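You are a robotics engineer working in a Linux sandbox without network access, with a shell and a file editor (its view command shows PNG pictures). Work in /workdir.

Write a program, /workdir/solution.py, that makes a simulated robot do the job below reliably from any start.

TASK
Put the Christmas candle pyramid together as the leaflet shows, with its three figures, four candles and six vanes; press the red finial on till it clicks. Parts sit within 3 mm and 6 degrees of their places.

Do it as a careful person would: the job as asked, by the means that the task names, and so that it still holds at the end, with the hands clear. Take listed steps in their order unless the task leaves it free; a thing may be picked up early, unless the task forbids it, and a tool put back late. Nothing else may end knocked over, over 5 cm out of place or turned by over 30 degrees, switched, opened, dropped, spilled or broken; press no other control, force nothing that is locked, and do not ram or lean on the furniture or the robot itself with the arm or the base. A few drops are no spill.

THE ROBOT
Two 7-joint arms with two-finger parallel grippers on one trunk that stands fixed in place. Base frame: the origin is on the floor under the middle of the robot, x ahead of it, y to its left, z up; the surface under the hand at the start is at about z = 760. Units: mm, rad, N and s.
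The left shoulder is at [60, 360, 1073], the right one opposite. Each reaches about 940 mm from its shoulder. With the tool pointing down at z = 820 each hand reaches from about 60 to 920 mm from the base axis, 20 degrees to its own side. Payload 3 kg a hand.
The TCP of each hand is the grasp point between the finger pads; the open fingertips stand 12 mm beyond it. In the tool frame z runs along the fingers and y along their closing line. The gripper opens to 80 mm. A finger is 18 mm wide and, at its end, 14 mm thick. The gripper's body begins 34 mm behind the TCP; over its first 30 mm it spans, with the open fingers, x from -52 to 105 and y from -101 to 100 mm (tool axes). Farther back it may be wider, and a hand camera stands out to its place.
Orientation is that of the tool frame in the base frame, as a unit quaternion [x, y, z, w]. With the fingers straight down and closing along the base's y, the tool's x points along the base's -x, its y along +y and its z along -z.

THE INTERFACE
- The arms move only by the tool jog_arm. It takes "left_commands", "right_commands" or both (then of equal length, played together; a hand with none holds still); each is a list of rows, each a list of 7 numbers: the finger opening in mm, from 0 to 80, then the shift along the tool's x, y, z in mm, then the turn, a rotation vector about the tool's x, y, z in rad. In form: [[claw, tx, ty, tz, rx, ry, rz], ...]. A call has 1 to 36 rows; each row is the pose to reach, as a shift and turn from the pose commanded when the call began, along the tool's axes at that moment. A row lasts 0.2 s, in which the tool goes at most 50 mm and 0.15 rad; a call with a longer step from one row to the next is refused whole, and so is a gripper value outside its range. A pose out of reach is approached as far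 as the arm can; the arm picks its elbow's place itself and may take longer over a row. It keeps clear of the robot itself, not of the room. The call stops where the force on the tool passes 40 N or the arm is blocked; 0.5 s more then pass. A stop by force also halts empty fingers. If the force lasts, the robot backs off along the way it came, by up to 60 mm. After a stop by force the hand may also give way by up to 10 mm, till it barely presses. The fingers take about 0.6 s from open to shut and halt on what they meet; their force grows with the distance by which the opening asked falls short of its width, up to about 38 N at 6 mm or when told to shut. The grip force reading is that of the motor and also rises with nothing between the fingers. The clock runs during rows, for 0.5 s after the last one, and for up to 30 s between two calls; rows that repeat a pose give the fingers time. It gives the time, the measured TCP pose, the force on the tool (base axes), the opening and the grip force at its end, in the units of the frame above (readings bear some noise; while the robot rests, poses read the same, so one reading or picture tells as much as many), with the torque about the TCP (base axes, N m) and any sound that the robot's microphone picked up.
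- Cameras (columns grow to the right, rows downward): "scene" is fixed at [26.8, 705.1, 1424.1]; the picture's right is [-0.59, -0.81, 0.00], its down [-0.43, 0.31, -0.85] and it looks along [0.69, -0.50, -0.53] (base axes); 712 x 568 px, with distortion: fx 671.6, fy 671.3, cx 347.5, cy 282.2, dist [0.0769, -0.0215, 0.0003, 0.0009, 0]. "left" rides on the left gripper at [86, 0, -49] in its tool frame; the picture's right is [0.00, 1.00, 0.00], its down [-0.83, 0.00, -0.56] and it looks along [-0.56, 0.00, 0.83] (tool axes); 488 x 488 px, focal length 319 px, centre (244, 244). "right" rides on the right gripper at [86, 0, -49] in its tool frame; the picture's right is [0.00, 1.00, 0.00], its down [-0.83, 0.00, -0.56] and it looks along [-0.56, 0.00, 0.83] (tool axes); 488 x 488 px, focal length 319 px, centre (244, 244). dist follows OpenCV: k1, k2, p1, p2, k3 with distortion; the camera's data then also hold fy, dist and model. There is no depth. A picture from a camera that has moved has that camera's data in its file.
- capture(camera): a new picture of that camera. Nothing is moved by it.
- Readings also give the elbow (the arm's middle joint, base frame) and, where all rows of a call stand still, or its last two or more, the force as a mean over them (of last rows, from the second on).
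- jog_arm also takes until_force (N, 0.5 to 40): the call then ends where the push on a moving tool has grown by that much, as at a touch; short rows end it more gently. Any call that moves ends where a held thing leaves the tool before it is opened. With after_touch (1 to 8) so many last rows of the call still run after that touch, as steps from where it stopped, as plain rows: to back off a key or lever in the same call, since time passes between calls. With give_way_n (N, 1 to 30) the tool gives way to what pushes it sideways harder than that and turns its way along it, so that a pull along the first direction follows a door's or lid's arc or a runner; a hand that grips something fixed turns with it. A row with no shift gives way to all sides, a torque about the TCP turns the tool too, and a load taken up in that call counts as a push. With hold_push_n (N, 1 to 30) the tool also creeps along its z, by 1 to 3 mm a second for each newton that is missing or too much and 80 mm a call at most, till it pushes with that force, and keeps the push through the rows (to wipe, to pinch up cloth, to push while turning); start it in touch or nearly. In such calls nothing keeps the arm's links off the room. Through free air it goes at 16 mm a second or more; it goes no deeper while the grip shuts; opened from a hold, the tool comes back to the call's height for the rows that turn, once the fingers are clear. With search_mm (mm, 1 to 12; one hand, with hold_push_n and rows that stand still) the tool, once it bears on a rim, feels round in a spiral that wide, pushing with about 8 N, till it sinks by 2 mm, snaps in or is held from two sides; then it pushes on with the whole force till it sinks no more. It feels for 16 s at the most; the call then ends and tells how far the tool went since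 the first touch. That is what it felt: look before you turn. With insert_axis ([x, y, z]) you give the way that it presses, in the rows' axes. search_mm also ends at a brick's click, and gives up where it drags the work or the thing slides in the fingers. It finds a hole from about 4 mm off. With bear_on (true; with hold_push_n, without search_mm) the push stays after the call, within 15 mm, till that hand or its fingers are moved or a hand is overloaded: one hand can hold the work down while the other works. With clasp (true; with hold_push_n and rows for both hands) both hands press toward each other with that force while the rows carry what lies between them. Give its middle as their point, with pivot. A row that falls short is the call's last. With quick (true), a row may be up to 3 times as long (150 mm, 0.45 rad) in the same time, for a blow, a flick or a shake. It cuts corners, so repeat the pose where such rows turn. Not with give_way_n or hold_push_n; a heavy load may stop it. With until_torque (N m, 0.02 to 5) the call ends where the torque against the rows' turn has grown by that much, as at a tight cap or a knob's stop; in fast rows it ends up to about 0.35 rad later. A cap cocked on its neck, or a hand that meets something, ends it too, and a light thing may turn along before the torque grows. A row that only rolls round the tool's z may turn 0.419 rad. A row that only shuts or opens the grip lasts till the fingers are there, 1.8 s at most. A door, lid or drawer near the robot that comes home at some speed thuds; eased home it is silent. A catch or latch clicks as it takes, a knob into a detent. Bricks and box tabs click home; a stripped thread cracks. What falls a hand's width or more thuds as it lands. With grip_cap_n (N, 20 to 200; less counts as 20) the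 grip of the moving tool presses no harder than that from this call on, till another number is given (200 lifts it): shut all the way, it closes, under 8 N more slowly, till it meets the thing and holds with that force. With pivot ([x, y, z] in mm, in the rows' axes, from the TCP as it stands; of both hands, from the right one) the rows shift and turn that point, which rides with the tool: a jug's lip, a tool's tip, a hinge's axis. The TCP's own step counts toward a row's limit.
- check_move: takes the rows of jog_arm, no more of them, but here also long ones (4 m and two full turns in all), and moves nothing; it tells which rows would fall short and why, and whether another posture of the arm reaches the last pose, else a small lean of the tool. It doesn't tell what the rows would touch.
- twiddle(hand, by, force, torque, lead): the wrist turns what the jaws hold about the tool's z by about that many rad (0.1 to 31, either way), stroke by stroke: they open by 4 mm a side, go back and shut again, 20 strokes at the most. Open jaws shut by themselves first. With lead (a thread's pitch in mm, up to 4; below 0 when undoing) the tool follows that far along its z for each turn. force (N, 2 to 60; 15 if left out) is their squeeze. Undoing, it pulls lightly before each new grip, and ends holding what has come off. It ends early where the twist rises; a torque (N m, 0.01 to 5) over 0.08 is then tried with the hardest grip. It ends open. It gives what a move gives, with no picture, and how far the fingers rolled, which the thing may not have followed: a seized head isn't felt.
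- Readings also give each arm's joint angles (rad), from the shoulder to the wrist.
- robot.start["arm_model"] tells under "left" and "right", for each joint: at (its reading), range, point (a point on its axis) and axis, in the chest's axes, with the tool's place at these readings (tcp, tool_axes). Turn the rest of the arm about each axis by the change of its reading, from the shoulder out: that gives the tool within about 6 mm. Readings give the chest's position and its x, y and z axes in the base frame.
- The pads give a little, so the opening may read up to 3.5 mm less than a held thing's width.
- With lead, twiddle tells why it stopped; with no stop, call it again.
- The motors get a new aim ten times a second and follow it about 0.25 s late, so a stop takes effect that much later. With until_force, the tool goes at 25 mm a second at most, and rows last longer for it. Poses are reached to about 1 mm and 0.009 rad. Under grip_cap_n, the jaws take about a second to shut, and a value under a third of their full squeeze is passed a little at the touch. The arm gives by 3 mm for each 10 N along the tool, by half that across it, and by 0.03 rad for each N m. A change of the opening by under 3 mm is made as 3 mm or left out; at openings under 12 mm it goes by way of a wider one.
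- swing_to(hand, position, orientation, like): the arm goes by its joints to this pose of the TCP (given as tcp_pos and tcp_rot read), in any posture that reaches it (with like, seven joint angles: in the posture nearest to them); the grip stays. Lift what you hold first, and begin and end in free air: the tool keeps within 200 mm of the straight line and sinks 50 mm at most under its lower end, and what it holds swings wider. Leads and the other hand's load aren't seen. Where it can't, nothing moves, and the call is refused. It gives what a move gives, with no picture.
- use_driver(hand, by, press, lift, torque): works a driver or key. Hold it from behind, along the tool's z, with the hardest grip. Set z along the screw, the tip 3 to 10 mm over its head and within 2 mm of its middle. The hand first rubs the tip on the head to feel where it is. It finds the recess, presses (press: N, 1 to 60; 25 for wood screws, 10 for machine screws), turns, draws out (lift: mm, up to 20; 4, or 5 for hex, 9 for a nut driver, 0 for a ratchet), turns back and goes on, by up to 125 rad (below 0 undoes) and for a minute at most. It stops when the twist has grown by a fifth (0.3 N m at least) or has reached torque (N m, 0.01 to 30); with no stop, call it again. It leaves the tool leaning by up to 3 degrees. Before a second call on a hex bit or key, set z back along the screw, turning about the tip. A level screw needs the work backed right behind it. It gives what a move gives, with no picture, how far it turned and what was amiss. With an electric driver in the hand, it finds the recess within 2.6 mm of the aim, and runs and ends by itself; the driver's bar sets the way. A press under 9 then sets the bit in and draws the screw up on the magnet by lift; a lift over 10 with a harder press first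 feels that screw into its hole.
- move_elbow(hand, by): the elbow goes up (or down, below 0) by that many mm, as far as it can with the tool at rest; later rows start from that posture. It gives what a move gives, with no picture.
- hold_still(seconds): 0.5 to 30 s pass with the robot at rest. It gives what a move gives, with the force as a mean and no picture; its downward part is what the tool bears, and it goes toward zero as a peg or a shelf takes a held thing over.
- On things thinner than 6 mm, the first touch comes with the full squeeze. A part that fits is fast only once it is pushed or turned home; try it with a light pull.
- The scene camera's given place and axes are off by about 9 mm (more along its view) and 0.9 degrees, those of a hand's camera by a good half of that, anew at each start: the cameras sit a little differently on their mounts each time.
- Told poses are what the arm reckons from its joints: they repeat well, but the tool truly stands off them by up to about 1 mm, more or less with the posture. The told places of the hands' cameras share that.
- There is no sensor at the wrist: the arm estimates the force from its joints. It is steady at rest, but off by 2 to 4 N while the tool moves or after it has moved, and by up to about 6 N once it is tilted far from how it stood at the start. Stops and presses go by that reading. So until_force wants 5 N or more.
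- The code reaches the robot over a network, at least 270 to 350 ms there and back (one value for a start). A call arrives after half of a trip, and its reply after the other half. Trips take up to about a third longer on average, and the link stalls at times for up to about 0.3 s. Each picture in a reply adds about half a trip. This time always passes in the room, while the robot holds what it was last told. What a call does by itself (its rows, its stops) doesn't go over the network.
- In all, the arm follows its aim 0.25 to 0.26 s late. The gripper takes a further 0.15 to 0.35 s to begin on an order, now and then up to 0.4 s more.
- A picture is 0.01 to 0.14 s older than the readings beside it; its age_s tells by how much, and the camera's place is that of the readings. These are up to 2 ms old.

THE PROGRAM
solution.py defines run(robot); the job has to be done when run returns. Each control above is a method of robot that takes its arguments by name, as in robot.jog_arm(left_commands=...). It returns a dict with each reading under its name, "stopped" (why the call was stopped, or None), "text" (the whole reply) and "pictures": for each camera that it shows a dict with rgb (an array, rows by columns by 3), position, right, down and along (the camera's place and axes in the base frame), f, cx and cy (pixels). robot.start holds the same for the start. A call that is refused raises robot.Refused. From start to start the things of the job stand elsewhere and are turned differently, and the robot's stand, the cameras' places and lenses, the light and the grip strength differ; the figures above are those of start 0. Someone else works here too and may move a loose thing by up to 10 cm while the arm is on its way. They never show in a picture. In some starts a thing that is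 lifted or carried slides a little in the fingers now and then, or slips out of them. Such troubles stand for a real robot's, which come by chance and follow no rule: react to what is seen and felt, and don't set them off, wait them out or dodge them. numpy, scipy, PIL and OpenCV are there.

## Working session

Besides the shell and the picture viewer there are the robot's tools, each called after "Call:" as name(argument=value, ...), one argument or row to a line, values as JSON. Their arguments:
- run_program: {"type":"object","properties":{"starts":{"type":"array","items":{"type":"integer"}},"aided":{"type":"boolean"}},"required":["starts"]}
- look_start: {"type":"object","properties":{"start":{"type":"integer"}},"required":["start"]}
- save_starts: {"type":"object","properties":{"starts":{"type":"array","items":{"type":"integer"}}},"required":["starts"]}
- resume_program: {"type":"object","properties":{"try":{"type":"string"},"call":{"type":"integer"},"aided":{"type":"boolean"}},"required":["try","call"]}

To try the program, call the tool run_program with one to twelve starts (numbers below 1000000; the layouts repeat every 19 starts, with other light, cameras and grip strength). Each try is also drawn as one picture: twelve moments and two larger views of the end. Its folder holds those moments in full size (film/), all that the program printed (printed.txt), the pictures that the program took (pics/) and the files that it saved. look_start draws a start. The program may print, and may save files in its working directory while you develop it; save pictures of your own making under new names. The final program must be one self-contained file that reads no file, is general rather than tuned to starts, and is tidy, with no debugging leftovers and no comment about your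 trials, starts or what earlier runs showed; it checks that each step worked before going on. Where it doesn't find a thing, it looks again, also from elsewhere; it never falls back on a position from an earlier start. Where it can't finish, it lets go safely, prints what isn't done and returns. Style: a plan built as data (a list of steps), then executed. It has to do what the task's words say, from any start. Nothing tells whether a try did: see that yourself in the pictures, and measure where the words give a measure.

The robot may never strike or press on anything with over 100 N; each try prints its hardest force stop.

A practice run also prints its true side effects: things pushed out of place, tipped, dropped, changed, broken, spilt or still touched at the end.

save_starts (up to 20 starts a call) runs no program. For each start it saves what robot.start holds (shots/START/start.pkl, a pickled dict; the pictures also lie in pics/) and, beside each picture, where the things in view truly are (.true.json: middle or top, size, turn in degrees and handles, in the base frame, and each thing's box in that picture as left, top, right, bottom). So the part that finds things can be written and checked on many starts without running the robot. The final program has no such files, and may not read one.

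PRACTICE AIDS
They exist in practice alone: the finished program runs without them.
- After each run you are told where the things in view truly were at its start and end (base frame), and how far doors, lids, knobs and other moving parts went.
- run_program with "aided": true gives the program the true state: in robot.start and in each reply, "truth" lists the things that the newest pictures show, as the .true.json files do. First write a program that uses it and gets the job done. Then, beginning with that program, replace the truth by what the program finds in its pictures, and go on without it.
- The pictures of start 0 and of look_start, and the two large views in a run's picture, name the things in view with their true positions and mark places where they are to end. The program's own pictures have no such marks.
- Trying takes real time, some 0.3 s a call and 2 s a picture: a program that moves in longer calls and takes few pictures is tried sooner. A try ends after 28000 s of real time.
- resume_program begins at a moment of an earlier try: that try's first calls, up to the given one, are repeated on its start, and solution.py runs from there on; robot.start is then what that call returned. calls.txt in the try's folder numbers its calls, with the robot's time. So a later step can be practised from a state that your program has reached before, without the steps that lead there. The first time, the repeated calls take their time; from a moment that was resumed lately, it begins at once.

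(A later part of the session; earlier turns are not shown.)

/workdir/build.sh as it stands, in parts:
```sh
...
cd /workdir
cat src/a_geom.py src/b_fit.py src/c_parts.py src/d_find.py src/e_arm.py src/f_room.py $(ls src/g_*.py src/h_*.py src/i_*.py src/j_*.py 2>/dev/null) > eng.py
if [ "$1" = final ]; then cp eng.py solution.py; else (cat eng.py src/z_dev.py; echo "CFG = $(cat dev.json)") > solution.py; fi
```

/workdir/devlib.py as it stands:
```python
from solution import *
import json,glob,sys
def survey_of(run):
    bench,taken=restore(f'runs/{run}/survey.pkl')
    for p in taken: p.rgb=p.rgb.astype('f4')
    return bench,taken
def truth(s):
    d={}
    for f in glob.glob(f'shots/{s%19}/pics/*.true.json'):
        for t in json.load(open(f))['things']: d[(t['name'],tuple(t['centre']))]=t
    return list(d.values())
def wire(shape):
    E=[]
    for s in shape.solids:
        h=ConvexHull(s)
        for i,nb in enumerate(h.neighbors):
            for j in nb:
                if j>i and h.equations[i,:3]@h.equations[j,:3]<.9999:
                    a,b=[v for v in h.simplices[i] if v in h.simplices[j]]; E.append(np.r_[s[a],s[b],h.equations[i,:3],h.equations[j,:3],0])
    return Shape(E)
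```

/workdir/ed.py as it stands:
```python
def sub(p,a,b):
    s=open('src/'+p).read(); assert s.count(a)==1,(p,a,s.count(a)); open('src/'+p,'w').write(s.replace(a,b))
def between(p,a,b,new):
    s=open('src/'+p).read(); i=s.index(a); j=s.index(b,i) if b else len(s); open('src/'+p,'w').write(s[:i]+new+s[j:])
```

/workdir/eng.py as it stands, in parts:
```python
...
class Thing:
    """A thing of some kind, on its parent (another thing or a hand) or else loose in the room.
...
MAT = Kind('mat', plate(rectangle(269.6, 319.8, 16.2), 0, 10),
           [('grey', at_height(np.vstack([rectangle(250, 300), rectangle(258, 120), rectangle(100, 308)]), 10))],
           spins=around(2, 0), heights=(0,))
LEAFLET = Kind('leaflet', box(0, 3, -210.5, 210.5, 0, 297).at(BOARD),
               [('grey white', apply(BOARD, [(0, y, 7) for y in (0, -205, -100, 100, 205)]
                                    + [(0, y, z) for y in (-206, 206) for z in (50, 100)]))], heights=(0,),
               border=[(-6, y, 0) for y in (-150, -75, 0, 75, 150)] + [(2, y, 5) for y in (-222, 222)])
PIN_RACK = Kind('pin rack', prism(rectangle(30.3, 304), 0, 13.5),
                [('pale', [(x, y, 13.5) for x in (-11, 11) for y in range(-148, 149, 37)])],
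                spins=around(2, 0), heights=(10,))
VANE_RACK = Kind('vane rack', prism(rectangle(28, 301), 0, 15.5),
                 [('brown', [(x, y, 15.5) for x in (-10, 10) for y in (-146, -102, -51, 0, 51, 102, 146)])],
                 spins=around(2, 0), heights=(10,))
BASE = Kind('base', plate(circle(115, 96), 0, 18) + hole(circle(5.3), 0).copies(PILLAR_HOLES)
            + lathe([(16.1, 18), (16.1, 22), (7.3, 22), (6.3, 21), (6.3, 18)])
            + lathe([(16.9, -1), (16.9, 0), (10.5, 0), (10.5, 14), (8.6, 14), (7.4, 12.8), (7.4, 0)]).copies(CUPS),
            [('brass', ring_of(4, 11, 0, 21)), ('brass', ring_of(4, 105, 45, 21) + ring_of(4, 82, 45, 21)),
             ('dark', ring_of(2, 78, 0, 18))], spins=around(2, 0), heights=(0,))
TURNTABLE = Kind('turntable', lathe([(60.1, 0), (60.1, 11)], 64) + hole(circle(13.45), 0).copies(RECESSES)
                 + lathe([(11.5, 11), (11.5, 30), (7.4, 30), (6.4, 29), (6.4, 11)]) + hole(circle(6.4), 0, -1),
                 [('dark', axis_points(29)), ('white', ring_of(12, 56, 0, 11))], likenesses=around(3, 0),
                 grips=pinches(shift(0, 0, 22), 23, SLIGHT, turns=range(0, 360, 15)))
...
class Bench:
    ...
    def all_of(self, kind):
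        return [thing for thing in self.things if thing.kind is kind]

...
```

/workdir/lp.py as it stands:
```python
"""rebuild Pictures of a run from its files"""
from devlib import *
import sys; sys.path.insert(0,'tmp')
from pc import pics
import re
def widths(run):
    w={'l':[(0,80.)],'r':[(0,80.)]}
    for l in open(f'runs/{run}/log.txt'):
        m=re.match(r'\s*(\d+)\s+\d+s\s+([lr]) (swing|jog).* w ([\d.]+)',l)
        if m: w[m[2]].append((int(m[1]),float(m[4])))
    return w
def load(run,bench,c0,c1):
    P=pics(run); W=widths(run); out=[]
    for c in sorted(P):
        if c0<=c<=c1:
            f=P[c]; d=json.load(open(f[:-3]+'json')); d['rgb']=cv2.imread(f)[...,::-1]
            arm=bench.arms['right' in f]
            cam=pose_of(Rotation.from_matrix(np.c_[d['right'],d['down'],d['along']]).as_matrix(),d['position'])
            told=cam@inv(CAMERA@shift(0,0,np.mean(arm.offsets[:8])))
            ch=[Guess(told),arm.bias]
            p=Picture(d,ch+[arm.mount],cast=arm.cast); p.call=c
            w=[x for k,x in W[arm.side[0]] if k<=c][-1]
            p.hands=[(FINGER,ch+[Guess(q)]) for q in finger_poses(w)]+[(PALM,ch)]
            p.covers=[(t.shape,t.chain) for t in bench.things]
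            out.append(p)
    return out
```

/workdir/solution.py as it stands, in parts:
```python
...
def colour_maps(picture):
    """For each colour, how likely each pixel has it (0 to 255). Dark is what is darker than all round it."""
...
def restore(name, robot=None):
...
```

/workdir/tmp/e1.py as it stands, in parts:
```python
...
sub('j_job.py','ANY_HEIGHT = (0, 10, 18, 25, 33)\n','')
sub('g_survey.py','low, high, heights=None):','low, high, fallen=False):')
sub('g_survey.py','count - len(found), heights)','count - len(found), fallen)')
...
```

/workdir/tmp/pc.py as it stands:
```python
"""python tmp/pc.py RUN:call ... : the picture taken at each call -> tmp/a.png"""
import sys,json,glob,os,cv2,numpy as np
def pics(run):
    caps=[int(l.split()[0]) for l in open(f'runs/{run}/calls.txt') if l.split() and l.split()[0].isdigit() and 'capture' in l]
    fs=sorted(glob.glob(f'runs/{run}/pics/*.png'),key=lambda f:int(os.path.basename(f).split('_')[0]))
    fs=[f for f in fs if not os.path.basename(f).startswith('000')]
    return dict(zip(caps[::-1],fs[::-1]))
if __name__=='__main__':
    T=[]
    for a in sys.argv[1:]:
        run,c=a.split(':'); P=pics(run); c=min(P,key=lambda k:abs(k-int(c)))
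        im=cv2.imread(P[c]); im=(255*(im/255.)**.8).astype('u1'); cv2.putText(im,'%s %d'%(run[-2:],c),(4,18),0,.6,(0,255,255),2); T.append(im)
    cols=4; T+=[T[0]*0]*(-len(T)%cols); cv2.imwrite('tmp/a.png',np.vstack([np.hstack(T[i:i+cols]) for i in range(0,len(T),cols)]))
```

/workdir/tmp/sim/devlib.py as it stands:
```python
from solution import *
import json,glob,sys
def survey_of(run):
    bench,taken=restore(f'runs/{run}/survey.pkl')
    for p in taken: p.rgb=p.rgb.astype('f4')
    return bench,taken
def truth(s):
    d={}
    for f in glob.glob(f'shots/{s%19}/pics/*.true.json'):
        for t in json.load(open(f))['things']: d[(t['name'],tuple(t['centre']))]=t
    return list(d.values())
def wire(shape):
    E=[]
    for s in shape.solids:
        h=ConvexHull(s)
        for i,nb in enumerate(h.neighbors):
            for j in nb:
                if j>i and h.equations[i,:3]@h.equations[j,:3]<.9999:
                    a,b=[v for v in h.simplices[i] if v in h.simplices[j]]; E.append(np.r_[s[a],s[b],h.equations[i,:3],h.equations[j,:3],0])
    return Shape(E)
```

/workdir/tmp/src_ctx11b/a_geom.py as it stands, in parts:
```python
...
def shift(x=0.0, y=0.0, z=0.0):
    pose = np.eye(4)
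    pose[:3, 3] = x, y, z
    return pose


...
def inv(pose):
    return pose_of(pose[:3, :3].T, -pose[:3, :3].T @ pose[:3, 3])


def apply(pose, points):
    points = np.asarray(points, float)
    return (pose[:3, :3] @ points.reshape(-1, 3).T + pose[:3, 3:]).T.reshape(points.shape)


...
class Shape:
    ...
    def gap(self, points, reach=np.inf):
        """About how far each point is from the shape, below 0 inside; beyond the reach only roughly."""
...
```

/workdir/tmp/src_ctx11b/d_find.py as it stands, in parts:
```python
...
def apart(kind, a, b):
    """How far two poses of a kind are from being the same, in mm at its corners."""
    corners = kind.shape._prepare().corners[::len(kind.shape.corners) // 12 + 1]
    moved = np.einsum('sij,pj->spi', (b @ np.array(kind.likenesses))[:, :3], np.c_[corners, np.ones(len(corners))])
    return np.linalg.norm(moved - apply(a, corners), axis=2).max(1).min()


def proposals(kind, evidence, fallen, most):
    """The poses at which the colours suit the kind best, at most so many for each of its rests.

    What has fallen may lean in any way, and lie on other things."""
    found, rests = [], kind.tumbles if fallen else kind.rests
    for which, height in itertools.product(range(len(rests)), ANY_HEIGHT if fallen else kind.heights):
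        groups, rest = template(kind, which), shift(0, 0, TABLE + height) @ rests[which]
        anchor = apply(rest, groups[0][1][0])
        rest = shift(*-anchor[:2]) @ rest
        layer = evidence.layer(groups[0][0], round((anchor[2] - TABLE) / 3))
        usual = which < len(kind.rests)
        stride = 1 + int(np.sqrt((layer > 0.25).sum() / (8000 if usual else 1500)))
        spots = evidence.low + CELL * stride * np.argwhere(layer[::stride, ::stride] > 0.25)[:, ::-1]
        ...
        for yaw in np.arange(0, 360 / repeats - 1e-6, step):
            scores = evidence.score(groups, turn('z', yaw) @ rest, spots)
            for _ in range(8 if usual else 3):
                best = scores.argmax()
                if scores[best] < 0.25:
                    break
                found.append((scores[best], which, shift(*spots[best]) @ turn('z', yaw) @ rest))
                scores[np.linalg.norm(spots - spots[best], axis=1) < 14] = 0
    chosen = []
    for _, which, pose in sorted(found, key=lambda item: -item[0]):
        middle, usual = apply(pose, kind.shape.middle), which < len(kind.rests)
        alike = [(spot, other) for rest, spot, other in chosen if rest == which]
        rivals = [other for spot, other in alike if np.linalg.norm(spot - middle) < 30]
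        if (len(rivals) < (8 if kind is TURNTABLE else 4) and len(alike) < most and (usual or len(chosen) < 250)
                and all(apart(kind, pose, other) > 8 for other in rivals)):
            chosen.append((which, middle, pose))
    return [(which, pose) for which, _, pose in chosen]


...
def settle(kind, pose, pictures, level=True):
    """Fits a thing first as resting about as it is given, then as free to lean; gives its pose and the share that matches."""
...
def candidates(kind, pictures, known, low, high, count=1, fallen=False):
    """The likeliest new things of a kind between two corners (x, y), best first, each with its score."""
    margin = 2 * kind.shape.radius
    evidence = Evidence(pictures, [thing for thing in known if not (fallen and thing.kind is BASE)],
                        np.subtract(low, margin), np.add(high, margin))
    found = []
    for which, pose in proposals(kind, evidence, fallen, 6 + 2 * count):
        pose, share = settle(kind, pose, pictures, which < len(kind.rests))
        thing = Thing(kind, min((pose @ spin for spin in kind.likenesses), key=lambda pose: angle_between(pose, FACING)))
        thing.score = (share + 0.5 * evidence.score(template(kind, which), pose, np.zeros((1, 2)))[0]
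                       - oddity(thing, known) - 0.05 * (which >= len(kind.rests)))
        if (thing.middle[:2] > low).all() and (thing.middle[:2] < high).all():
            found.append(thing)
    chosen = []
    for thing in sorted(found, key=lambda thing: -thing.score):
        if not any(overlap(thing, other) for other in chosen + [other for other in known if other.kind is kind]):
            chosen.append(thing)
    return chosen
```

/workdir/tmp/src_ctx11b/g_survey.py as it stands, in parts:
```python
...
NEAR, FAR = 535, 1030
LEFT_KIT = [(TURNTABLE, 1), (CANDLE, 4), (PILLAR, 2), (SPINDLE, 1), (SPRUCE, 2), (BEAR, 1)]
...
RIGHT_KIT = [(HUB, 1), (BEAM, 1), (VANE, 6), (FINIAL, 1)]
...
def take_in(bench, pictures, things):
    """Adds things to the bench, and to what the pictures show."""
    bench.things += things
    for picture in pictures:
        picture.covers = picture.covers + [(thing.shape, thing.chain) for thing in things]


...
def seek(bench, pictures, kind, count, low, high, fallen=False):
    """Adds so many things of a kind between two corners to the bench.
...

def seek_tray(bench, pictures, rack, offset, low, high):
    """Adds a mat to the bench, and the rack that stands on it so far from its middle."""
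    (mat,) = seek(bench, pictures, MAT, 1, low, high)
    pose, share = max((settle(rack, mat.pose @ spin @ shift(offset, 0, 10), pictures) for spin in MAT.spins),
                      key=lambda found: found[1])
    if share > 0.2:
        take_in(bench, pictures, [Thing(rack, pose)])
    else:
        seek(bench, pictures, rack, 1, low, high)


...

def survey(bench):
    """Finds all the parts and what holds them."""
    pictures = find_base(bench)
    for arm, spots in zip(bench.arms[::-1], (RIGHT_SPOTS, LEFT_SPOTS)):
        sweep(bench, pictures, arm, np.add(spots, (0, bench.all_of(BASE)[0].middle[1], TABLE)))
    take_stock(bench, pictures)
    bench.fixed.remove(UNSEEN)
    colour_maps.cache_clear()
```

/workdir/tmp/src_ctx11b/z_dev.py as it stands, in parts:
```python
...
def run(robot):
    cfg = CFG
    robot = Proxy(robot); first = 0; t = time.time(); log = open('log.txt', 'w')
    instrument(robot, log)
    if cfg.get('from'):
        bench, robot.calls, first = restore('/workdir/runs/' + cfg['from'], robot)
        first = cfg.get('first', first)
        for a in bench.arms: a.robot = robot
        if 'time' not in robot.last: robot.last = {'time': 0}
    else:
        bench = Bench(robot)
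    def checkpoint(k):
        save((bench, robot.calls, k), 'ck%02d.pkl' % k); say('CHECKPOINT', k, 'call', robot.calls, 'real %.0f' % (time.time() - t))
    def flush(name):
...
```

```bash
cd /workdir; cat > tmp/fx1.py <<'EOF'
import sys; sys.path.insert(0,'/workdir')
from ed import *
sub('d_find.py','''def proposals(kind, evidence, fallen, most):
    """The poses at which the colours suit the kind best, at most so many for each of its rests.

    What has fallen may lean in any way, and lie on other things."""
''','''def between(point, low, high, spare=0.0):
    return (point[:2] + spare > low).all() and (point[:2] - spare < high).all()


def proposals(kind, evidence, low, high, fallen, most):
    """The poses between two corners at which the colours suit the kind best, at most so many for each of its rests.

    What has fallen may lean in any way, and lie on other things. What may be print on the leaflet is counted apart."""
''')
sub('d_find.py','''    chosen = []
    for _, which, pose in sorted(found, key=lambda item: -item[0]):
        middle, usual = apply(pose, kind.shape.middle), which < len(kind.rests)
        alike = [(spot, other) for rest, spot, other in chosen if rest == which]
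        rivals = [other for spot, other in alike if np.linalg.norm(spot - middle) < 30]
        if (len(rivals) < (8 if kind is TURNTABLE else 4) and len(alike) < most and (usual or len(chosen) < 250)
                and all(apart(kind, pose, other) > 8 for other in rivals)):
            chosen.append((which, middle, pose))
    return [(which, pose) for which, _, pose in chosen]
''','''    chosen, leaflets = [], [thing for thing in evidence.known if thing.kind is LEAFLET and kind.grips]
    for _, which, pose in sorted(found, key=lambda item: -item[0]):
        middle, usual, reach = apply(pose, kind.shape.middle), which < len(kind.rests), kind.shape.radius
        group = which, usual and any(thing.shape.gap(apply(inv(thing.pose), [middle]), reach)[0] < reach for thing in leaflets)
        alike = [(spot, other) for each, spot, other in chosen if each == group]
        rivals = [other for spot, other in alike if np.linalg.norm(spot - middle) < 30]
        if (len(rivals) < (8 if kind is TURNTABLE else 4) and len(alike) < most and (usual or len(chosen) < 250)
                and between(middle, low, high, 10) and all(apart(kind, pose, other) > 8 for other in rivals)):
            chosen.append((group, middle, pose))
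    return [(which, pose) for (which, _), _, pose in chosen]
''')
sub('d_find.py','proposals(kind, evidence, fallen, 6 + 2 * count)','proposals(kind, evidence, low, high, fallen, 6 + 2 * count)')
sub('d_find.py','if (thing.middle[:2] > low).all() and (thing.middle[:2] < high).all():','if between(thing.middle, low, high):')
between('g_survey.py','def seek_tray','def survey','''def seek_rack(bench, pictures, rack, offset, low, high):
    """Adds a rack to the bench; as a rule it stands on a mat, so far from its middle."""
    places = [mat.pose @ spin @ shift(offset, 0, 10) for mat in bench.all_of(MAT) for spin in MAT.spins]
    pose, share = max((settle(rack, place, pictures) for place in places), key=lambda found: found[1])
    if share > 0.2:
        take_in(bench, pictures, [Thing(rack, pose)])
    else:
        seek(bench, pictures, rack, 1, low, high)


def take_stock(bench, pictures):
    y = bench.all_of(BASE)[0].middle[1]
    right, left = ((NEAR, y - 600), (FAR, y + 150)), ((NEAR, y - 100), (FAR, y + 600))
    seek(bench, pictures, LEAFLET, 1, (850, y - 300), (1200, y + 300))
    for corners in (left, right):
        seek(bench, pictures, MAT, 1, *corners)
    for rack, offset, kit, corners in ((VANE_RACK, 22, RIGHT_KIT, right), (PIN_RACK, 98, LEFT_KIT, left)):
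        seek_rack(bench, pictures, rack, offset, *corners)
        for kind, count in kit:
            seek(bench, pictures, kind, count, *corners)


''')
EOF
grep -n "between" src/*.py | head; python tmp/fx1.py && ./build.sh; grep -n "def gap" -A16 src/a_geom.py; cat src/z_dev.py | head -200
```

```text
src/a_geom.py:66:def angle_between(a, b):
src/c_parts.py:38:    """The tool's pose in a part's frame, the part's width between the pads, and how much the grip is disliked.
src/d_find.py:199:    """The likeliest new things of a kind between two corners (x, y), best first, each with its score."""
src/d_find.py:206:        thing = Thing(kind, min((pose @ spin for spin in kind.likenesses), key=lambda pose: angle_between(pose, FACING)))
src/f_room.py:40:        """The least room between the bodies and balls of radius keep round the points, up to the reach."""
src/f_room.py:104:    tcps, turning = tools[:, :3, 3], sum(map(angle_between, tools, tools[1:]))
src/g_survey.py:109:    """Adds so many things of a kind between two corners to the bench.
src/h_plan.py:157:        """The cost of passing between two grips, and the two holds."""
src/h_plan.py:194:    """Random tool poses from above, each with some point of the thing between its pads."""
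src/i_work.py:94:        if distance(tool, hold.tool) > 7 or angle_between(tool, hold.tool) > 10:
123:    def gap(self, points, reach=np.inf):
124-        """About how far each point is from the shape, below 0 inside; beyond the reach only roughly."""
125-        self._prepare()
126-        x, y, z = (np.abs(points[:, k] - self.middle[k]) - (self.high[k] - self.middle[k]) for k in range(3))
127-        gaps = np.maximum(np.maximum(x, y), z)
128-        near = gaps < reach
129-        if near.any():
130-            heights = self._planes[:, :3] @ points[near].T + self._planes[:, 3:]
131-            gaps[near] = np.min([group.max(0) for group in np.split(heights, self._starts[1:])], axis=0)
132-        return gaps
133-
134-    @functools.lru_cache(maxsize=200)
135-    def skin(self, spacing):
136-        """Points all over the surface, about so far apart."""
137-        corners, others = [], []
138-        for solid in self.solids:
139-            corners.append(solid)


# ================================================================ development only
import io, os, pickle, time
np.set_printoptions(precision=2, suppress=True, linewidth=170)
KINDS = {k.name: k for k in list(globals().values()) if isinstance(k, Kind)}
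NAMED = {n: globals()[n] for n in ('TABLE_TOP', 'BEYOND', 'UNSEEN', 'STREWN', 'PAD', 'FINGER', 'PALM', 'FITTINGS')}


class Proxy:
    def __init__(self, robot, calls=0):
        self.__dict__.update(robot_=robot, calls=calls, start=robot.start, Refused=robot.Refused, last=robot.start)

    def __getattr__(self, name):
        def call(**kw):
            self.calls += 1
            LOG['t'] = self.last['time'] + time.process_time() - LOG.get('cpu', 0)
            try: reply = getattr(self.robot_, name)(**kw)
            finally: LOG['cpu'] = time.process_time()
            if 'time' in reply: self.last = reply
            return reply
        return call


class Saver(pickle.Pickler):
    def persistent_id(self, o):
        if isinstance(o, Kind): return ('kind', o.name)
        if isinstance(o, Proxy) or type(o).__name__ == 'Fake': return ('robot', 0)
        if isinstance(o, Shape):
            for n, s in NAMED.items():
                if s is o: return ('named', n)
            for k in KINDS.values():
                if k.shape is o: return ('shape', k.name)


class Loader(pickle.Unpickler):
    def persistent_load(self, p):
        return {'kind': lambda: KINDS[p[1]], 'robot': lambda: self.robot, 'named': lambda: NAMED[p[1]],
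                'shape': lambda: KINDS[p[1]].shape._prepare()}[p[0]]()

    def find_class(self, module, name):
        return globals()[name] if name in globals() and isinstance(globals()[name], type) and 'numpy' not in module else super().find_class(module, name)


def save(obj, name):
    import sys, types
    mod = sys.modules.setdefault(__name__, types.ModuleType(__name__))
    for n, v in list(globals().items()):
        if isinstance(v, type) and getattr(v, '__module__', None) == __name__: setattr(mod, n, v)
    with open(name, 'wb') as f: Saver(f).dump(obj)


def restore(name, robot=None):
    with open(name, 'rb') as f:
        loader = Loader(f); loader.robot = robot
        out = loader.load()
        for t in (out[0] if type(out) is tuple else out).things: vars(t).setdefault('plainness', 0.47); t.misses = [m for m in vars(t).get('misses', []) if hasattr(m, 'tool')]
        for a in (out[0] if type(out) is tuple else out).arms: vars(a).setdefault('clicked', False)
        return out


def pp(T): return '%s yaw %.1f tilt %.1f' % (T[:3, 3], yaw_of(T), tilt_of(T))


def overlay(p, items, size=488, full=True, pad=14):
    pts = [visible_edges(p, s, c, 900)[1] for s, c in items]
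    P = np.vstack(pts + [np.zeros((0, 2))])
    if full or not len(pts[0]): lo = np.zeros(2); w = p.size.max()
    else: Q = pts[0]; w = max((Q.max(0) - Q.min(0)).max() + 2 * pad, 150); lo = (Q.max(0) + Q.min(0)) / 2 - w / 2
    s = size / w
    im = cv2.warpAffine(np.ascontiguousarray(p.rgb.astype('u1')[..., ::-1]), np.array([[s, 0, -lo[0] * s], [0, s, -lo[1] * s]]), (size, size), flags=cv2.INTER_CUBIC)
    im = (255 * (im / 255.) ** 0.8).astype('u1')
    for q in (P - lo) * s: cv2.circle(im, tuple(int(round(v * 8)) for v in q), 6 if s > 2 else 2, (0, 255, 0), -1, cv2.LINE_AA, 3)
    return im


def sheet(ims, cols, name):
    ims = ims + [ims[0] * 0] * (-len(ims) % cols)
    cv2.imwrite(name, np.vstack([np.hstack(ims[i:i + cols]) for i in range(0, len(ims), cols)]))



import json, traceback
G = globals()
LOG = dict(shots=[], quiet=False, taken=[])


def desc(h):
    if isinstance(h, InHand): return 'inhand'
    z = h.tool[:3, 2]; g = inv(h.pose) @ h.tool
    return '%s[w%.0f o%.0f at %s lean %.0f az %.0f]' % (h.arm.side[0], h.grip.width, h.opening, np.round(g[:3, 3]).astype(int), np.degrees(np.arccos(np.clip(-z[2],-1,1))), np.degrees(np.arctan2(-z[1], -z[0])) % 360)


def vec(T): return np.array2string(to_vector(T) * [1, 1, 1, 57.3, 57.3, 57.3], precision=2, suppress_small=True, separator=' ')


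def instrument(robot, log):
    def say(*a): print('%4d %5.0fs' % (robot.calls, robot.last['time']), *a, file=log, flush=True)
    G['say'] = say
    def wrap(owner, name, after):
        get, put = (G.get, G.__setitem__) if owner is None else (lambda n: getattr(owner, n), lambda n, v: setattr(owner, n, v))
        f = get(name)
        if f is None: return
        def g(*a, **k):
            try: r = f(*a, **k)
            except Trouble as e: after(e, *a, **k); raise
            after(r, *a, **k); return r
        put(name, g)
    def on_call(r, arm, control, **k):
        if isinstance(r, Trouble): return say('  REFUSED', r)
        if control == 'capture': return
        rows = k.get(arm.side + '_commands', [])
        if control == 'swing_to':
            q = np.array(r[arm.side + '_joint angles']); d = np.abs(q - arm.joints).max(); late = r['time'] - LOG['t'] - 1.15 - 1.32 * d
            return say('   ', arm.side[0], 'swing', 'L' if arm.held else '', 'tcp', np.array(r[arm.side + '_tcp_pos']), 'q', q, 'd %.1f err %.2f late %.1f' % (d, np.abs(q - k['like']).max(), late), 'w', r[arm.side + '_grip_width'], 'STOP ' + str(r['stopped']) if r['stopped'] else '', r['text'].partition('heard')[2][:60])
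        extra = [l for l in r['text'].splitlines() if any(w in l.lower() for w in ('sound', 'heard', 'click', 'thud', 'sank', 'touch'))]
        say('   ', arm.side[0], control, len(rows) or '', {a: b for a, b in k.items() if 'commands' not in a and a not in ('hand', 'position', 'like', 'orientation')} or '', 'tcp', np.array(r[arm.side + '_tcp_pos']), 'F', np.array(r[arm.side + '_force']), 'w', r[arm.side + '_grip_width'], 'STOP ' + str(r['stopped']) if r['stopped'] else '', *extra)
    wrap(Arm, 'call', on_call)
    def on_refit(r, *a, **k): LOG['shares'].append(r)
    LOG['shares'] = []
    wrap(None, 'refit', on_refit)
    def on_track(r, pictures, things, *a, **k):
        t = things[0]; arm = t.parent if isinstance(t.parent, Arm) else None
        say('  track', t.kind.name, 'LOST' if r else '', np.round(np.max(LOG['shares'], 0), 2), 'n%d' % len(LOG['shares']), 'in hand ' + vec(t.play.pose) if arm else pp(t.pose), *(['on host', vec(inv(things[1].pose) @ t.pose)] if len(things) > 1 else []))
        LOG['shares'] = []
        for p in pictures[-2:]:
            im = overlay(p, [(s, c) for th in things for s, c in p.covers if c[-1] is th.rest], 390, False, 40)
            cv2.putText(im, '%d %s' % (robot.calls, t.kind.name), (4, 16), 0, 0.55, (0, 255, 255), 2); LOG['shots'].append(im)
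    wrap(None, 'track', on_track)
    def on_choose(r, bench, things, *a, **k):
        if not r: return say('choose NONE', [pp(t.pose) for t in things])
        cost, src, passing, put = r
        say('choose', src.thing.kind.name, 'cost %.1f' % cost, pp(src.thing.pose), desc(src), '=> ' + desc(passing[1]) if passing else '', '->', desc(put))
    wrap(None, 'choose', on_choose)
    wrap(None, 'choose_any', lambda r, *a: say('choose_any', r and (desc(r), pp(r.thing.pose), 'span %.0f skew %.0f cost %.1f' % (r.grip.span, angle_between(r.grip.pose, r.grip.settled), r.grip.cost))))
    wrap(None, 'press_home', lambda r, arm, *a: say('PRESS', r))
    push = G['push_till_click']; skips = [1] * (CFG.get('cone', 0) and round(robot.start['left_tcp_pos'][0] * 10) % 3 == 0)
    G['push_till_click'] = lambda arm: (skips.pop(), say('FORCED CONE'), False)[2] if skips else push(arm)
    def loud(*a, file=None, **k):
        import builtins
        builtins.print(*a, file=file, **k)
        if file is None: say('PRINT', *a)
    G['print'] = loud
    def on_look(r, bench, *a):
        LOG['taken'].append(r)
        if UNSEEN not in bench.fixed: del LOG['taken'][:-12]
    wrap(Bench, 'look', on_look)
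    def on_seek(r, bench, pictures, kind, *a, **k):
        say('seek', kind.name, r if isinstance(r, Trouble) else [('%.2f' % t.score, np.round(t.middle).astype(int).tolist(), round(tilt_of(t.pose))) for t in r])
    wrap(None, 'seek', on_seek)


def run(robot):
    cfg = CFG
    robot = Proxy(robot); first = 0; t = time.time(); log = open('log.txt', 'w')
    instrument(robot, log)
    if cfg.get('from'):
        bench, robot.calls, first = restore('/workdir/runs/' + cfg['from'], robot)
        first = cfg.get('first', first)
        for a in bench.arms: a.robot = robot
        if 'time' not in robot.last: robot.last = {'time': 0}
    else:
        bench = Bench(robot)
    def checkpoint(k):
        save((bench, robot.calls, k), 'ck%02d.pkl' % k); say('CHECKPOINT', k, 'call', robot.calls, 'real %.0f' % (time.time() - t))
    def flush(name):
        if LOG['shots']: sheet(LOG['shots'][:40], 5 if len(LOG['shots']) < 21 else 6, name)
        LOG['shots'] = []
    k = -1
    try:
        if not cfg.get('from'):
            try: survey(bench)
            finally:
                taken = LOG['taken']
                sheet([overlay(p, [(t.shape, t.chain) for t in bench.things], 330) for p in taken[4:]], 6, 'survey.png')
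                if cfg.get('keep'):
                    for p in taken: p.rgb = p.rgb.astype('f2')
                    save((bench, taken), 'survey.pkl')
            taken = None
            checkpoint(0)
        if cfg.get('exec'): exec(open('/workdir/' + cfg['exec']).read(), dict(G, bench=bench, robot=robot))
        for k in range(first, min(len(PLAN), cfg.get('until', 99))):
            LOG['taken'] = []
            with contextlib.suppress(*[] if PLAN[k].needed else [Trouble]):
                if k not in cfg.get('skip', []): carry_out(bench, PLAN[k])
            flush('step%02d.png' % k); checkpoint(k + 1)
        if cfg.get('until', 99) >= len(PLAN): stand_back(bench)
        print('ALL STEPS DONE')
    except Exception as e:
        print('FAILED at step', k, repr(e) if isinstance(e, Trouble) else traceback.format_exc()[-1500:])
    finally:
        flush('last.png')
        if k >= 0: save((bench, LOG['taken'][-30:]), 'last.pkl')
        import resource
        print('calls', robot.calls, 'sim', robot.last['time'], 'real %.0f' % (time.time() - t), 'cpu %.0f' % time.process_time(), 'MB', resource.getrusage(0).ru_maxrss // 1024)
```

```bash
cd /workdir; cat > tmp/sv2.py <<'EOF'
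import sys,time,re
from lp import *
import solution as S
def one(run):
    c1=[int(l.split()[0]) for l in open(f'runs/{run}/log.txt') if ' seek leaflet' in l][0]
    bench=restore(f'runs/{run}/ck00.pkl')[0]; allt=list(bench.things)
    bench.things=[t for t in allt if t.kind is BASE]
    P=load(run,bench,7,c1); n=[0,0]
    def lc(*a,**k): n[0]+=1; return []
    def sw(*a,**k): n[1]+=1
    S.look_closer,S.sweep=lc,sw; t=time.process_time()
    try: S.take_stock(bench,P)
    except Trouble as e: print('TROUBLE',e)
    worst=[]
    for th in bench.things:
        d=min(apart(th.kind,th.pose,o.pose) for o in allt if o.kind is th.kind)
        if d>3: worst.append((th.kind.name,round(d,1),np.round(th.middle).tolist()))
    print(run,'pics',len(P),'things',len(bench.things),len(allt),'closer/sweeps',n,'cpu %.0f'%(time.process_time()-t),'mats dy',[round(m.middle[1]-bench.things[0].middle[1]) for m in bench.all_of(MAT)],worst,flush=True)
    S.colour_maps.cache_clear()
for r in sys.argv[1:]: one(r)
EOF
(T=560 ./py tmp/sv2.py 037_start109 037_start100 037_start103 037_start104 035_start92 035_start98 > tmp/o1.txt 2>&1 &) ; T=560 ./py tmp/sv2.py 037_start102 037_start108 037_start110 037_start112 037_start113 035_start96 > tmp/o2.txt 2>&1; sleep 5; cat tmp/o1.txt tmp/o2.txt
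```

```text
037_start109 pics 24 things 26 26 closer/sweeps [0, 0] cpu 75 mats dy [304, -305] [('vane rack', np.float64(40.6), [757.0, -185.0, 778.0]), ('vane', np.float64(5.9), [603.0, -163.0, 777.0]), ('vane', np.float64(8.9), [792.0, -309.0, 781.0])]
037_start100 pics 24 things 26 26 closer/sweeps [0, 0] cpu 67 mats dy [305, -305] []
037_start103 pics 24 things 26 26 closer/sweeps [0, 0] cpu 84 mats dy [304, -307] []
037_start104 pics 24 things 26 26 closer/sweeps [0, 0] cpu 67 mats dy [306, -305] [('spindle', np.float64(10.0), [848.0, 363.0, 864.0])]
035_start92 pics 24 things 26 26 closer/sweeps [0, 0] cpu 63 mats dy [305, -305] []
037_start102 pics 28 things 26 26 closer/sweeps [0, 0] cpu 74 mats dy [305, -305] [('pin rack', np.float64(4.2), [848.0, 423.0, 777.0])]
037_start108 pics 24 things 26 26 closer/sweeps [0, 0] cpu 66 mats dy [305, -301] []
037_start110 pics 24 things 26 26 closer/sweeps [0, 0] cpu 72 mats dy [306, -298] []
037_start112 pics 24 things 26 26 closer/sweeps [0, 0] cpu 64 mats dy [306, -304] []
037_start113 pics 24 things 26 26 closer/sweeps [0, 0] cpu 66 mats dy [294, -305] [('candle', np.float64(3.0), [857.0, 178.0, 812.0])]
035_start96 pics 24 things 26 26 closer/sweeps [0, 0] cpu 66 mats dy [305, -313] []
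```

```bash
cd /workdir; awk '$1>=600 && $1<=720' runs/037_start102/log.txt | grep -v swing | cut -c1-220 | head -120
```

```text
 601  1305s   track vane  0.73 n2 in hand [ 0.55 -0.05 -0.22  0.19  0.34  0.2 ] on host [ 15.26 -26.59  34.75  -0.07   0.21 -59.97]
 602  1309s     r jog_arm 4 {'until_force': 10} tcp [738.3 103.5 987.5] F [ 1.  -0.9  1.1] w 11.4 
 604  1309s   track vane  0.73 n2 in hand [ 0.55 -0.05 -0.22  0.18  0.35  0.2 ] on host [ 14.73 -26.29  34.96  -0.08  -0.27 -59.88]
 605  1314s     r jog_arm 11 {'until_force': 7} tcp [738.5 103.4 969.1] F [ 0.2 -0.9  2.8] w 11.4 
 607  1314s   track vane  0.74 n2 in hand [ 0.58  0.01 -0.21  0.27  0.5   0.09] on host [ 14.84 -26.45  16.76  -0.77  -1.08 -60.21]
 608  1320s     r jog_arm 8  tcp [ 730.3   98.  1021.6] F [ 0.  -0.7  0.5] w 28.3 
 610  1320s   track vane  0.76 n3 [741.87 105.34 954.65] yaw -152.6 tilt 4.7 on host [ 14.95 -26.61  17.28   1.82   3.14 -59.87]
 610  1320s choose vane cost 7.9 [ 780.37 -159.99  786.68] yaw 0.3 tilt 3.5 r[w18 o34 at [ 2 -7 24] lean 30 az 276]  -> r[w18 o24 at [ 2 -7 24] lean 31 az 236]
 613  1328s   track vane  0.77 n2 [ 780.09 -160.24  785.98] yaw 0.2 tilt 3.3
 614  1331s     r jog_arm 4  tcp [ 784.6 -177.8  829.2] F [ 1.4 -1.4  2.7] w 34.4 
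 615  1331s   track vane  0.74 n2 [ 780.22 -159.15  785.6 ] yaw -0.5 tilt 3.2
 616  1334s     r jog_arm 5 {'until_force': 10} tcp [ 783.4 -165.8  809.2] F [ 0.8 -1.6  3.1] w 34.4 
 617  1336s     r jog_arm 1  tcp [ 783.2 -165.7  809.2] F [ 0.7 -1.3  1.9] w 18.2 
 618  1339s     r jog_arm 8  tcp [ 783.7 -166.7  852.5] F [ 1.6 -2.4  0.6] w 18.2 
 619  1339s   track vane  0.65 n13 in hand [ 1.29 -0.26 -1.65 -0.64  0.82 -0.84]
 619  1339s choose NONE ['[ 780.04 -162.95  829.18] yaw 1.2 tilt 3.7']
 619  1339s choose NONE ['[ 780.04 -162.95  829.18] yaw 1.2 tilt 3.7']
 619  1339s choose NONE ['[ 780.04 -162.95  829.18] yaw 1.2 tilt 3.7']
 619  1339s choose NONE ['[ 780.04 -162.95  829.18] yaw 1.2 tilt 3.7']
 619  1339s choose NONE ['[ 780.04 -162.95  829.18] yaw 1.2 tilt 3.7']
 619  1339s choose NONE ['[ 780.04 -162.95  829.18] yaw 1.2 tilt 3.7']
 619  1339s choose NONE ['[ 780.04 -162.95  829.18] yaw 1.2 tilt 3.7']
 619  1339s choose NONE ['[ 780.04 -162.95  829.18] yaw 1.2 tilt 3.7']
 619  1339s choose NONE ['[ 780.04 -162.95  829.18] yaw 1.2 tilt 3.7']
 619  1339s choose NONE ['[ 780.04 -162.95  829.18] yaw 1.2 tilt 3.7']
 619  1339s choose NONE ['[ 780.04 -162.95  829.18] yaw 1.2 tilt 3.7']
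 619  1339s choose NONE ['[ 780.04 -162.95  829.18] yaw 1.2 tilt 3.7']
 619  1339s choose NONE ['[ 780.04 -162.95  829.18] yaw 1.2 tilt 3.7']
 619  1339s choose NONE ['[ 780.04 -162.95  829.18] yaw 1.2 tilt 3.7']
 621  1369s     r jog_arm 32 {'until_force': 6} tcp [643.9 -84.2 806.5] F [2.3 0.7 2. ] w 18.2 STOP stopped in row 23 (right hand): the force on the tool changed by as much as was asked; the commanded pose now lies on th
 622  1372s     r jog_arm 10  tcp [643.  -83.  889.3] F [-0.5 -1.7  0.4] w 43.1 
 622  1372s PRINT put a vane on the hub: the vane had to be put down, as there was no way on with this grip
 627  1382s   track vane LOST 0.2 n3 [640.95 -80.03 783.18] yaw 1.3 tilt 3.5
 628  1385s     l jog_arm 5 {'until_force': 14} tcp [619.6  95.1 948.3] F [-2.3  0.8 -0.3] w 35.9 
 638  1412s seek vane [('1.01', [678, -64, 783], 90)]
 638  1412s choose vane cost 8.0 [771.93 -57.9  784.97] yaw 0.1 tilt 2.7 r[w18 o34 at [ 2 -7 24] lean 30 az 275]  -> r[w18 o24 at [ 2 -7 24] lean 31 az 236]
 639  1444s     r jog_arm 1  tcp [ 752.6 -157.6  955.2] F [-0.1 -1.7  0.4] w 34.2 
 641  1446s   track vane  0.52 n3 [775.32 -63.29 786.17] yaw -1.1 tilt 4.2
 642  1449s     r jog_arm 3  tcp [777.9 -78.7 829.1] F [ 1.8 -0.4  1.8] w 34.2 
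 643  1449s   track vane  0.64 n3 [777.25 -59.71 786.56] yaw -1.5 tilt 3.6
 644  1452s     r jog_arm 5 {'until_force': 10} tcp [780.4 -65.5 810.6] F [ 1.3 -2.   0.2] w 34.2 
 645  1454s     r jog_arm 1  tcp [780.5 -65.6 810.6] F [ 1.7 -1.9  0.3] w 17.9 
 646  1457s     r jog_arm 8  tcp [774.7 -64.  861.1] F [ 1.4 -2.5 -1.4] w 17.9 
 647  1457s   track vane  0.66 n13 in hand [-1.06  0.1   2.07  3.05 -1.92 -0.45]
 647  1457s choose vane cost 3.5 [772.61 -55.47 836.07] yaw -1.1 tilt 1.4 inhand  -> r[w19 o25 at [ 2 -9 25] lean 29 az 242]
 653  1469s   track vane  0.73 n2 in hand [-0.05  0.12  1.51  2.47 -1.88 -1.3 ] on host [15.63 26.7  82.91 -0.09 -0.14 61.04]
 654  1476s     r jog_arm 12 {'until_force': 10} tcp [790.9  95.3 998.3] F [ 1.5 -1.8  1.4] w 17.9 
 656  1476s   track vane  0.72 n2 in hand [ 0.06  0.04  1.5   2.42 -1.66 -1.36] on host [15.84 25.48 35.02 -0.37 -0.37 60.16]
 657  1481s     r jog_arm 4 {'until_force': 10} tcp [791.4  95.8 997.7] F [ 0.6 -0.6  1.4] w 17.9 
 659  1481s   track vane  0.7 n2 in hand [ 0.14 -0.    1.43  2.28 -1.62 -1.41] on host [14.82 25.9  34.78  0.04  0.56 60.26]
 660  1487s     r jog_arm 11 {'until_force': 7} tcp [790.7  96.  979.5] F [-0.8 -0.3  0.4] w 17.9 
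 662  1487s   track vane  0.83 n2 in hand [-0.37  0.08  1.68  2.47 -1.66 -0.94] on host [15.04 26.01 16.59  1.03  0.16 58.91]
 663  1492s     r jog_arm 8  tcp [ 778.6   74.  1024.4] F [-0.3 -1.3  0.5] w 24.9 
 665  1492s   track vane  0.75 n2 [795.64 101.8  954.37] yaw -33.0 tilt 3.6 on host [15.32 26.46 17.03 -0.97  2.43 59.43]
 665  1492s choose vane cost 7.8 [641.79 -64.97 777.13] yaw -3.7 tilt 90.3 l[w33 o49 at [-3 -8  2] lean 29 az 176] => r[w2 o18 at [61  0 12] lean 84 az 292] -> r[w2 o18 at [61  0 12] lean 91 az 268]
 669  1507s   track vane  0.86 n2 [642.23 -65.07 777.37] yaw -2.9 tilt 89.9
 670  1510s     l jog_arm 4  tcp [626.7 -62.2 803.9] F [-0.4 -0.8 -0.1] w 48.8 
 671  1510s   track vane  0.84 n2 [642.21 -65.15 777.44] yaw -2.9 tilt 89.8
 672  1513s     l jog_arm 5 {'until_force': 10} tcp [637.7 -62.9 785.1] F [-0.6  0.7 -0.7] w 48.8 
 673  1516s     l jog_arm 1  tcp [637.6 -62.9 785.1] F [-0.6  0.7 -0.6] w 30.8 
 674  1518s     l jog_arm 4  tcp [637.4 -62.6 821.8] F [-1.5  0.4 -1.7] w 30.8 
 675  1518s   track vane  0.79 n3 in hand [-0.19  0.99  0.26 -0.51  1.08  0.54]
 675  1518s choose vane cost 5.3 [641.64 -65.98 814.86] yaw -4.5 tilt 90.4 inhand => r[w2 o18 at [61  0 12] lean 66 az 308] -> r[w2 o18 at [61  0 12] lean 91 az 268]
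 681  1533s   track vane  0.76 n2 in hand [ 0.05  1.01  0.01 -0.44  0.57  0.48]
 682  1538s     r jog_arm 7  tcp [ 698.1 -116.2  911. ] F [ 0.6 -1.   0.2] w 17.9 
 683  1538s   track vane  0.73 n2 in hand [ 0.01  1.    0.04 -0.43  0.61  0.48]
 684  1542s     r jog_arm 5 {'until_force': 10} tcp [685.9 -99.6 901.3] F [ 1.8 -2.6 -0.9] w 17.9 
 685  1543s     r jog_arm 1  tcp [686.  -99.6 901.1] F [ 2.2 -2.1 -0.5] w 1.5 
 686  1547s     l jog_arm 8  tcp [604.1 -46.4 911. ] F [-1.5  0.1 -2.6] w 47.7 
 687  1547s   track vane  0.66 n12 in hand [ 0.63  0.14  0.43 -0.18 -1.14 -0.04]
 687  1547s choose vane cost 0.7 [644.57 -63.51 872.72] yaw -52.9 tilt 67.2 inhand  -> r[w2 o18 at [62  1 12] lean 90 az 268]
 695  1560s   track vane  0.68 n12 in hand [-0.09 -0.02 -0.23 -0.29  0.15  0.53] on host [30.27 -1.04 80.42 -0.66 -0.76  1.14]
 696  1570s     r jog_arm 12 {'until_force': 10} tcp [766.6  27.4 982.1] F [ 0.4 -3.1  2.6] w 1.5 
 698  1570s   track vane  0.71 n2 in hand [-0.38 -0.14 -0.26 -0.3   0.11  1.05] on host [30.66 -0.81 34.66 -0.55  0.2   0.18]
 699  1575s     r jog_arm 5 {'until_force': 10} tcp [767.   27.7 983.2] F [ 1.  -4.4 -0.1] w 1.5 
 701  1575s   track vane  0.71 n2 in hand [-0.32 -0.16 -0.14 -0.35  0.04  1.12] on host [29.9   0.25 35.23 -0.16 -0.03 -0.3 ]
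 702  1581s     r jog_arm 11 {'until_force': 7} tcp [767.1  27.7 964.2] F [ 0.6 -1.4  1.3] w 1.5 
 704  1581s   track vane  0.77 n2 in hand [-0.08 -0.1  -1.01 -0.38  0.56  0.86] on host [30.49  0.17 16.64 -0.63 -1.44 -0.22]
 705  1587s     r jog_arm 9  tcp [765.5 -40.4 964. ] F [ 0.2 -2.5 -1.2] w 18.6 
 707  1587s   track vane  0.71 n12 [768.17  87.71 953.94] yaw -92.0 tilt 5.4 on host [30.15 -0.55 17.31 -2.42  2.39 -0.02]
 707  1587s choose NONE ['[ 864.54 -371.88  767.17] yaw 177.7 tilt 74.4', '[ 719.79 -117.63  776.96] yaw -116.9 tilt 75.2', '[ 715.68 -313.98  775.61] yaw -78.3 tilt 74.5']
 707  1587s choose NONE ['[ 864.54 -371.88  767.17] yaw 177.7 tilt 74.4', '[ 719.79 -117.63  776.96] yaw -116.9 tilt 75.2', '[ 715.68 -313.98  775.61] yaw -78.3 tilt 74.5']
 707  1587s choose NONE ['[ 864.54 -371.88  767.17] yaw 177.7 tilt 74.4', '[ 719.79 -117.63  776.96] yaw -116.9 tilt 75.2', '[ 715.68 -313.98  775.61] yaw -78.3 tilt 74.5']
 707  1587s choose NONE ['[ 864.54 -371.88  767.17] yaw 177.7 tilt 74.4', '[ 719.79 -117.63  776.96] yaw -116.9 tilt 75.2', '[ 715.68 -313.98  775.61] yaw -78.3 tilt 74.5']
 707  1587s choose NONE ['[ 864.54 -371.88  767.17] yaw 177.7 tilt 74.4', '[ 719.79 -117.63  776.96] yaw -116.9 tilt 75.2', '[ 715.68 -313.98  775.61] yaw -78.3 tilt 74.5']
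 707  1587s choose NONE ['[ 864.54 -371.88  767.17] yaw 177.7 tilt 74.4', '[ 719.79 -117.63  776.96] yaw -116.9 tilt 75.2', '[ 715.68 -313.98  775.61] yaw -78.3 tilt 74.5']
 707  1587s choose vane cost 7.5 [ 715.68 -313.98  775.61] yaw -78.3 tilt 74.5 r[w2 o25 at [ 62 -11   7] lean 29 az 195] => l[w12 o28 at [ 5  0 16] lean 31 az 117] -> l[w12 o28 at [ 5  0 15] lean 3 az 261]
 710  1623s   track vane LOST 0.23 n3 [ 715.68 -313.98  775.61] yaw -78.3 tilt 74.5
 710  1623s PRINT put a vane on the hub: the vane is not where it was
 714  1634s   track vane LOST 0.19 n3 [ 715.68 -313.98  775.61] yaw -78.3 tilt 74.5
```

```bash
cd /workdir; grep -E "seek (spindle|pin)|track spindle" runs/037_start104/log.txt | head -6 | cut -c1-200; grep -E "seek vane" runs/037_start109/log.txt | cut -c1-400; cat > tmp/t.py <<'EOF'
from devlib import *
for s in (104,109):
    for t in truth(s):
        if any(w in t['name'] for w in ('spindle','vane','rack')): print(s,t['name'],t['centre'],t.get('size'))
EOF
./py tmp/t.py
```

```text
  64   121s seek spindle [('1.05', [848, 363, 874], 0)]
 100   192s   track spindle  0.8 n2 [854.35 361.7  769.41] yaw -92.0 tilt 1.7
 102   196s   track spindle  0.82 n2 [854.94 361.7  769.58] yaw -92.5 tilt 1.9
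 106   206s   track spindle  0.8 n2 in hand [ 0.63 -0.03 -0.24 -0.23  0.83  0.16]
 112   219s   track spindle  0.7 n12 in hand [-0.02  0.06  0.59 -0.13  2.54  0.09] on host [-1.99 -3.8  78.37 -1.    1.57 50.18]
 115   234s   track spindle  0.72 n2 in hand [ 0.94  0.01  0.67 -0.07  2.33  0.2 ] on host [-0.51 -0.8  55.   -0.11  0.12 50.02]
  98   195s seek vane rack [('0.85', [756, -145, 778], 0)]
 102   211s seek vane [('1.08', [819, -159, 783], 90), ('1.06', [693, -381, 771], 75), ('1.05', [793, -57, 787], 2), ('1.00', [902, -257, 771], 73), ('0.91', [603, -165, 777], 62), ('0.73', [790, -309, 778], 86)]
 772  1721s seek vane [('1.08', [792, -310, 781], 75)]
104 pyramid spindle [848.0, 363.0, 874.0] [12.0, 12.0, 208.0]
104 rotor vane [809.0, -208.0, 789.0] [89.0, 33.0, 35.0]
104 rotor vane [809.0, -259.0, 789.0] [89.0, 33.0, 35.0]
109 pyramid spindle [848.0, 513.0, 874.0] [12.0, 12.0, 208.0]
109 rotor vane [793.0, -58.0, 789.0] [89.0, 33.0, 35.0]
109 rotor vane [818.0, -160.0, 782.0] [89.0, 33.0, 35.0]
109 rotor vane [603.0, -165.0, 777.0] [89.0, 33.0, 35.0]
```

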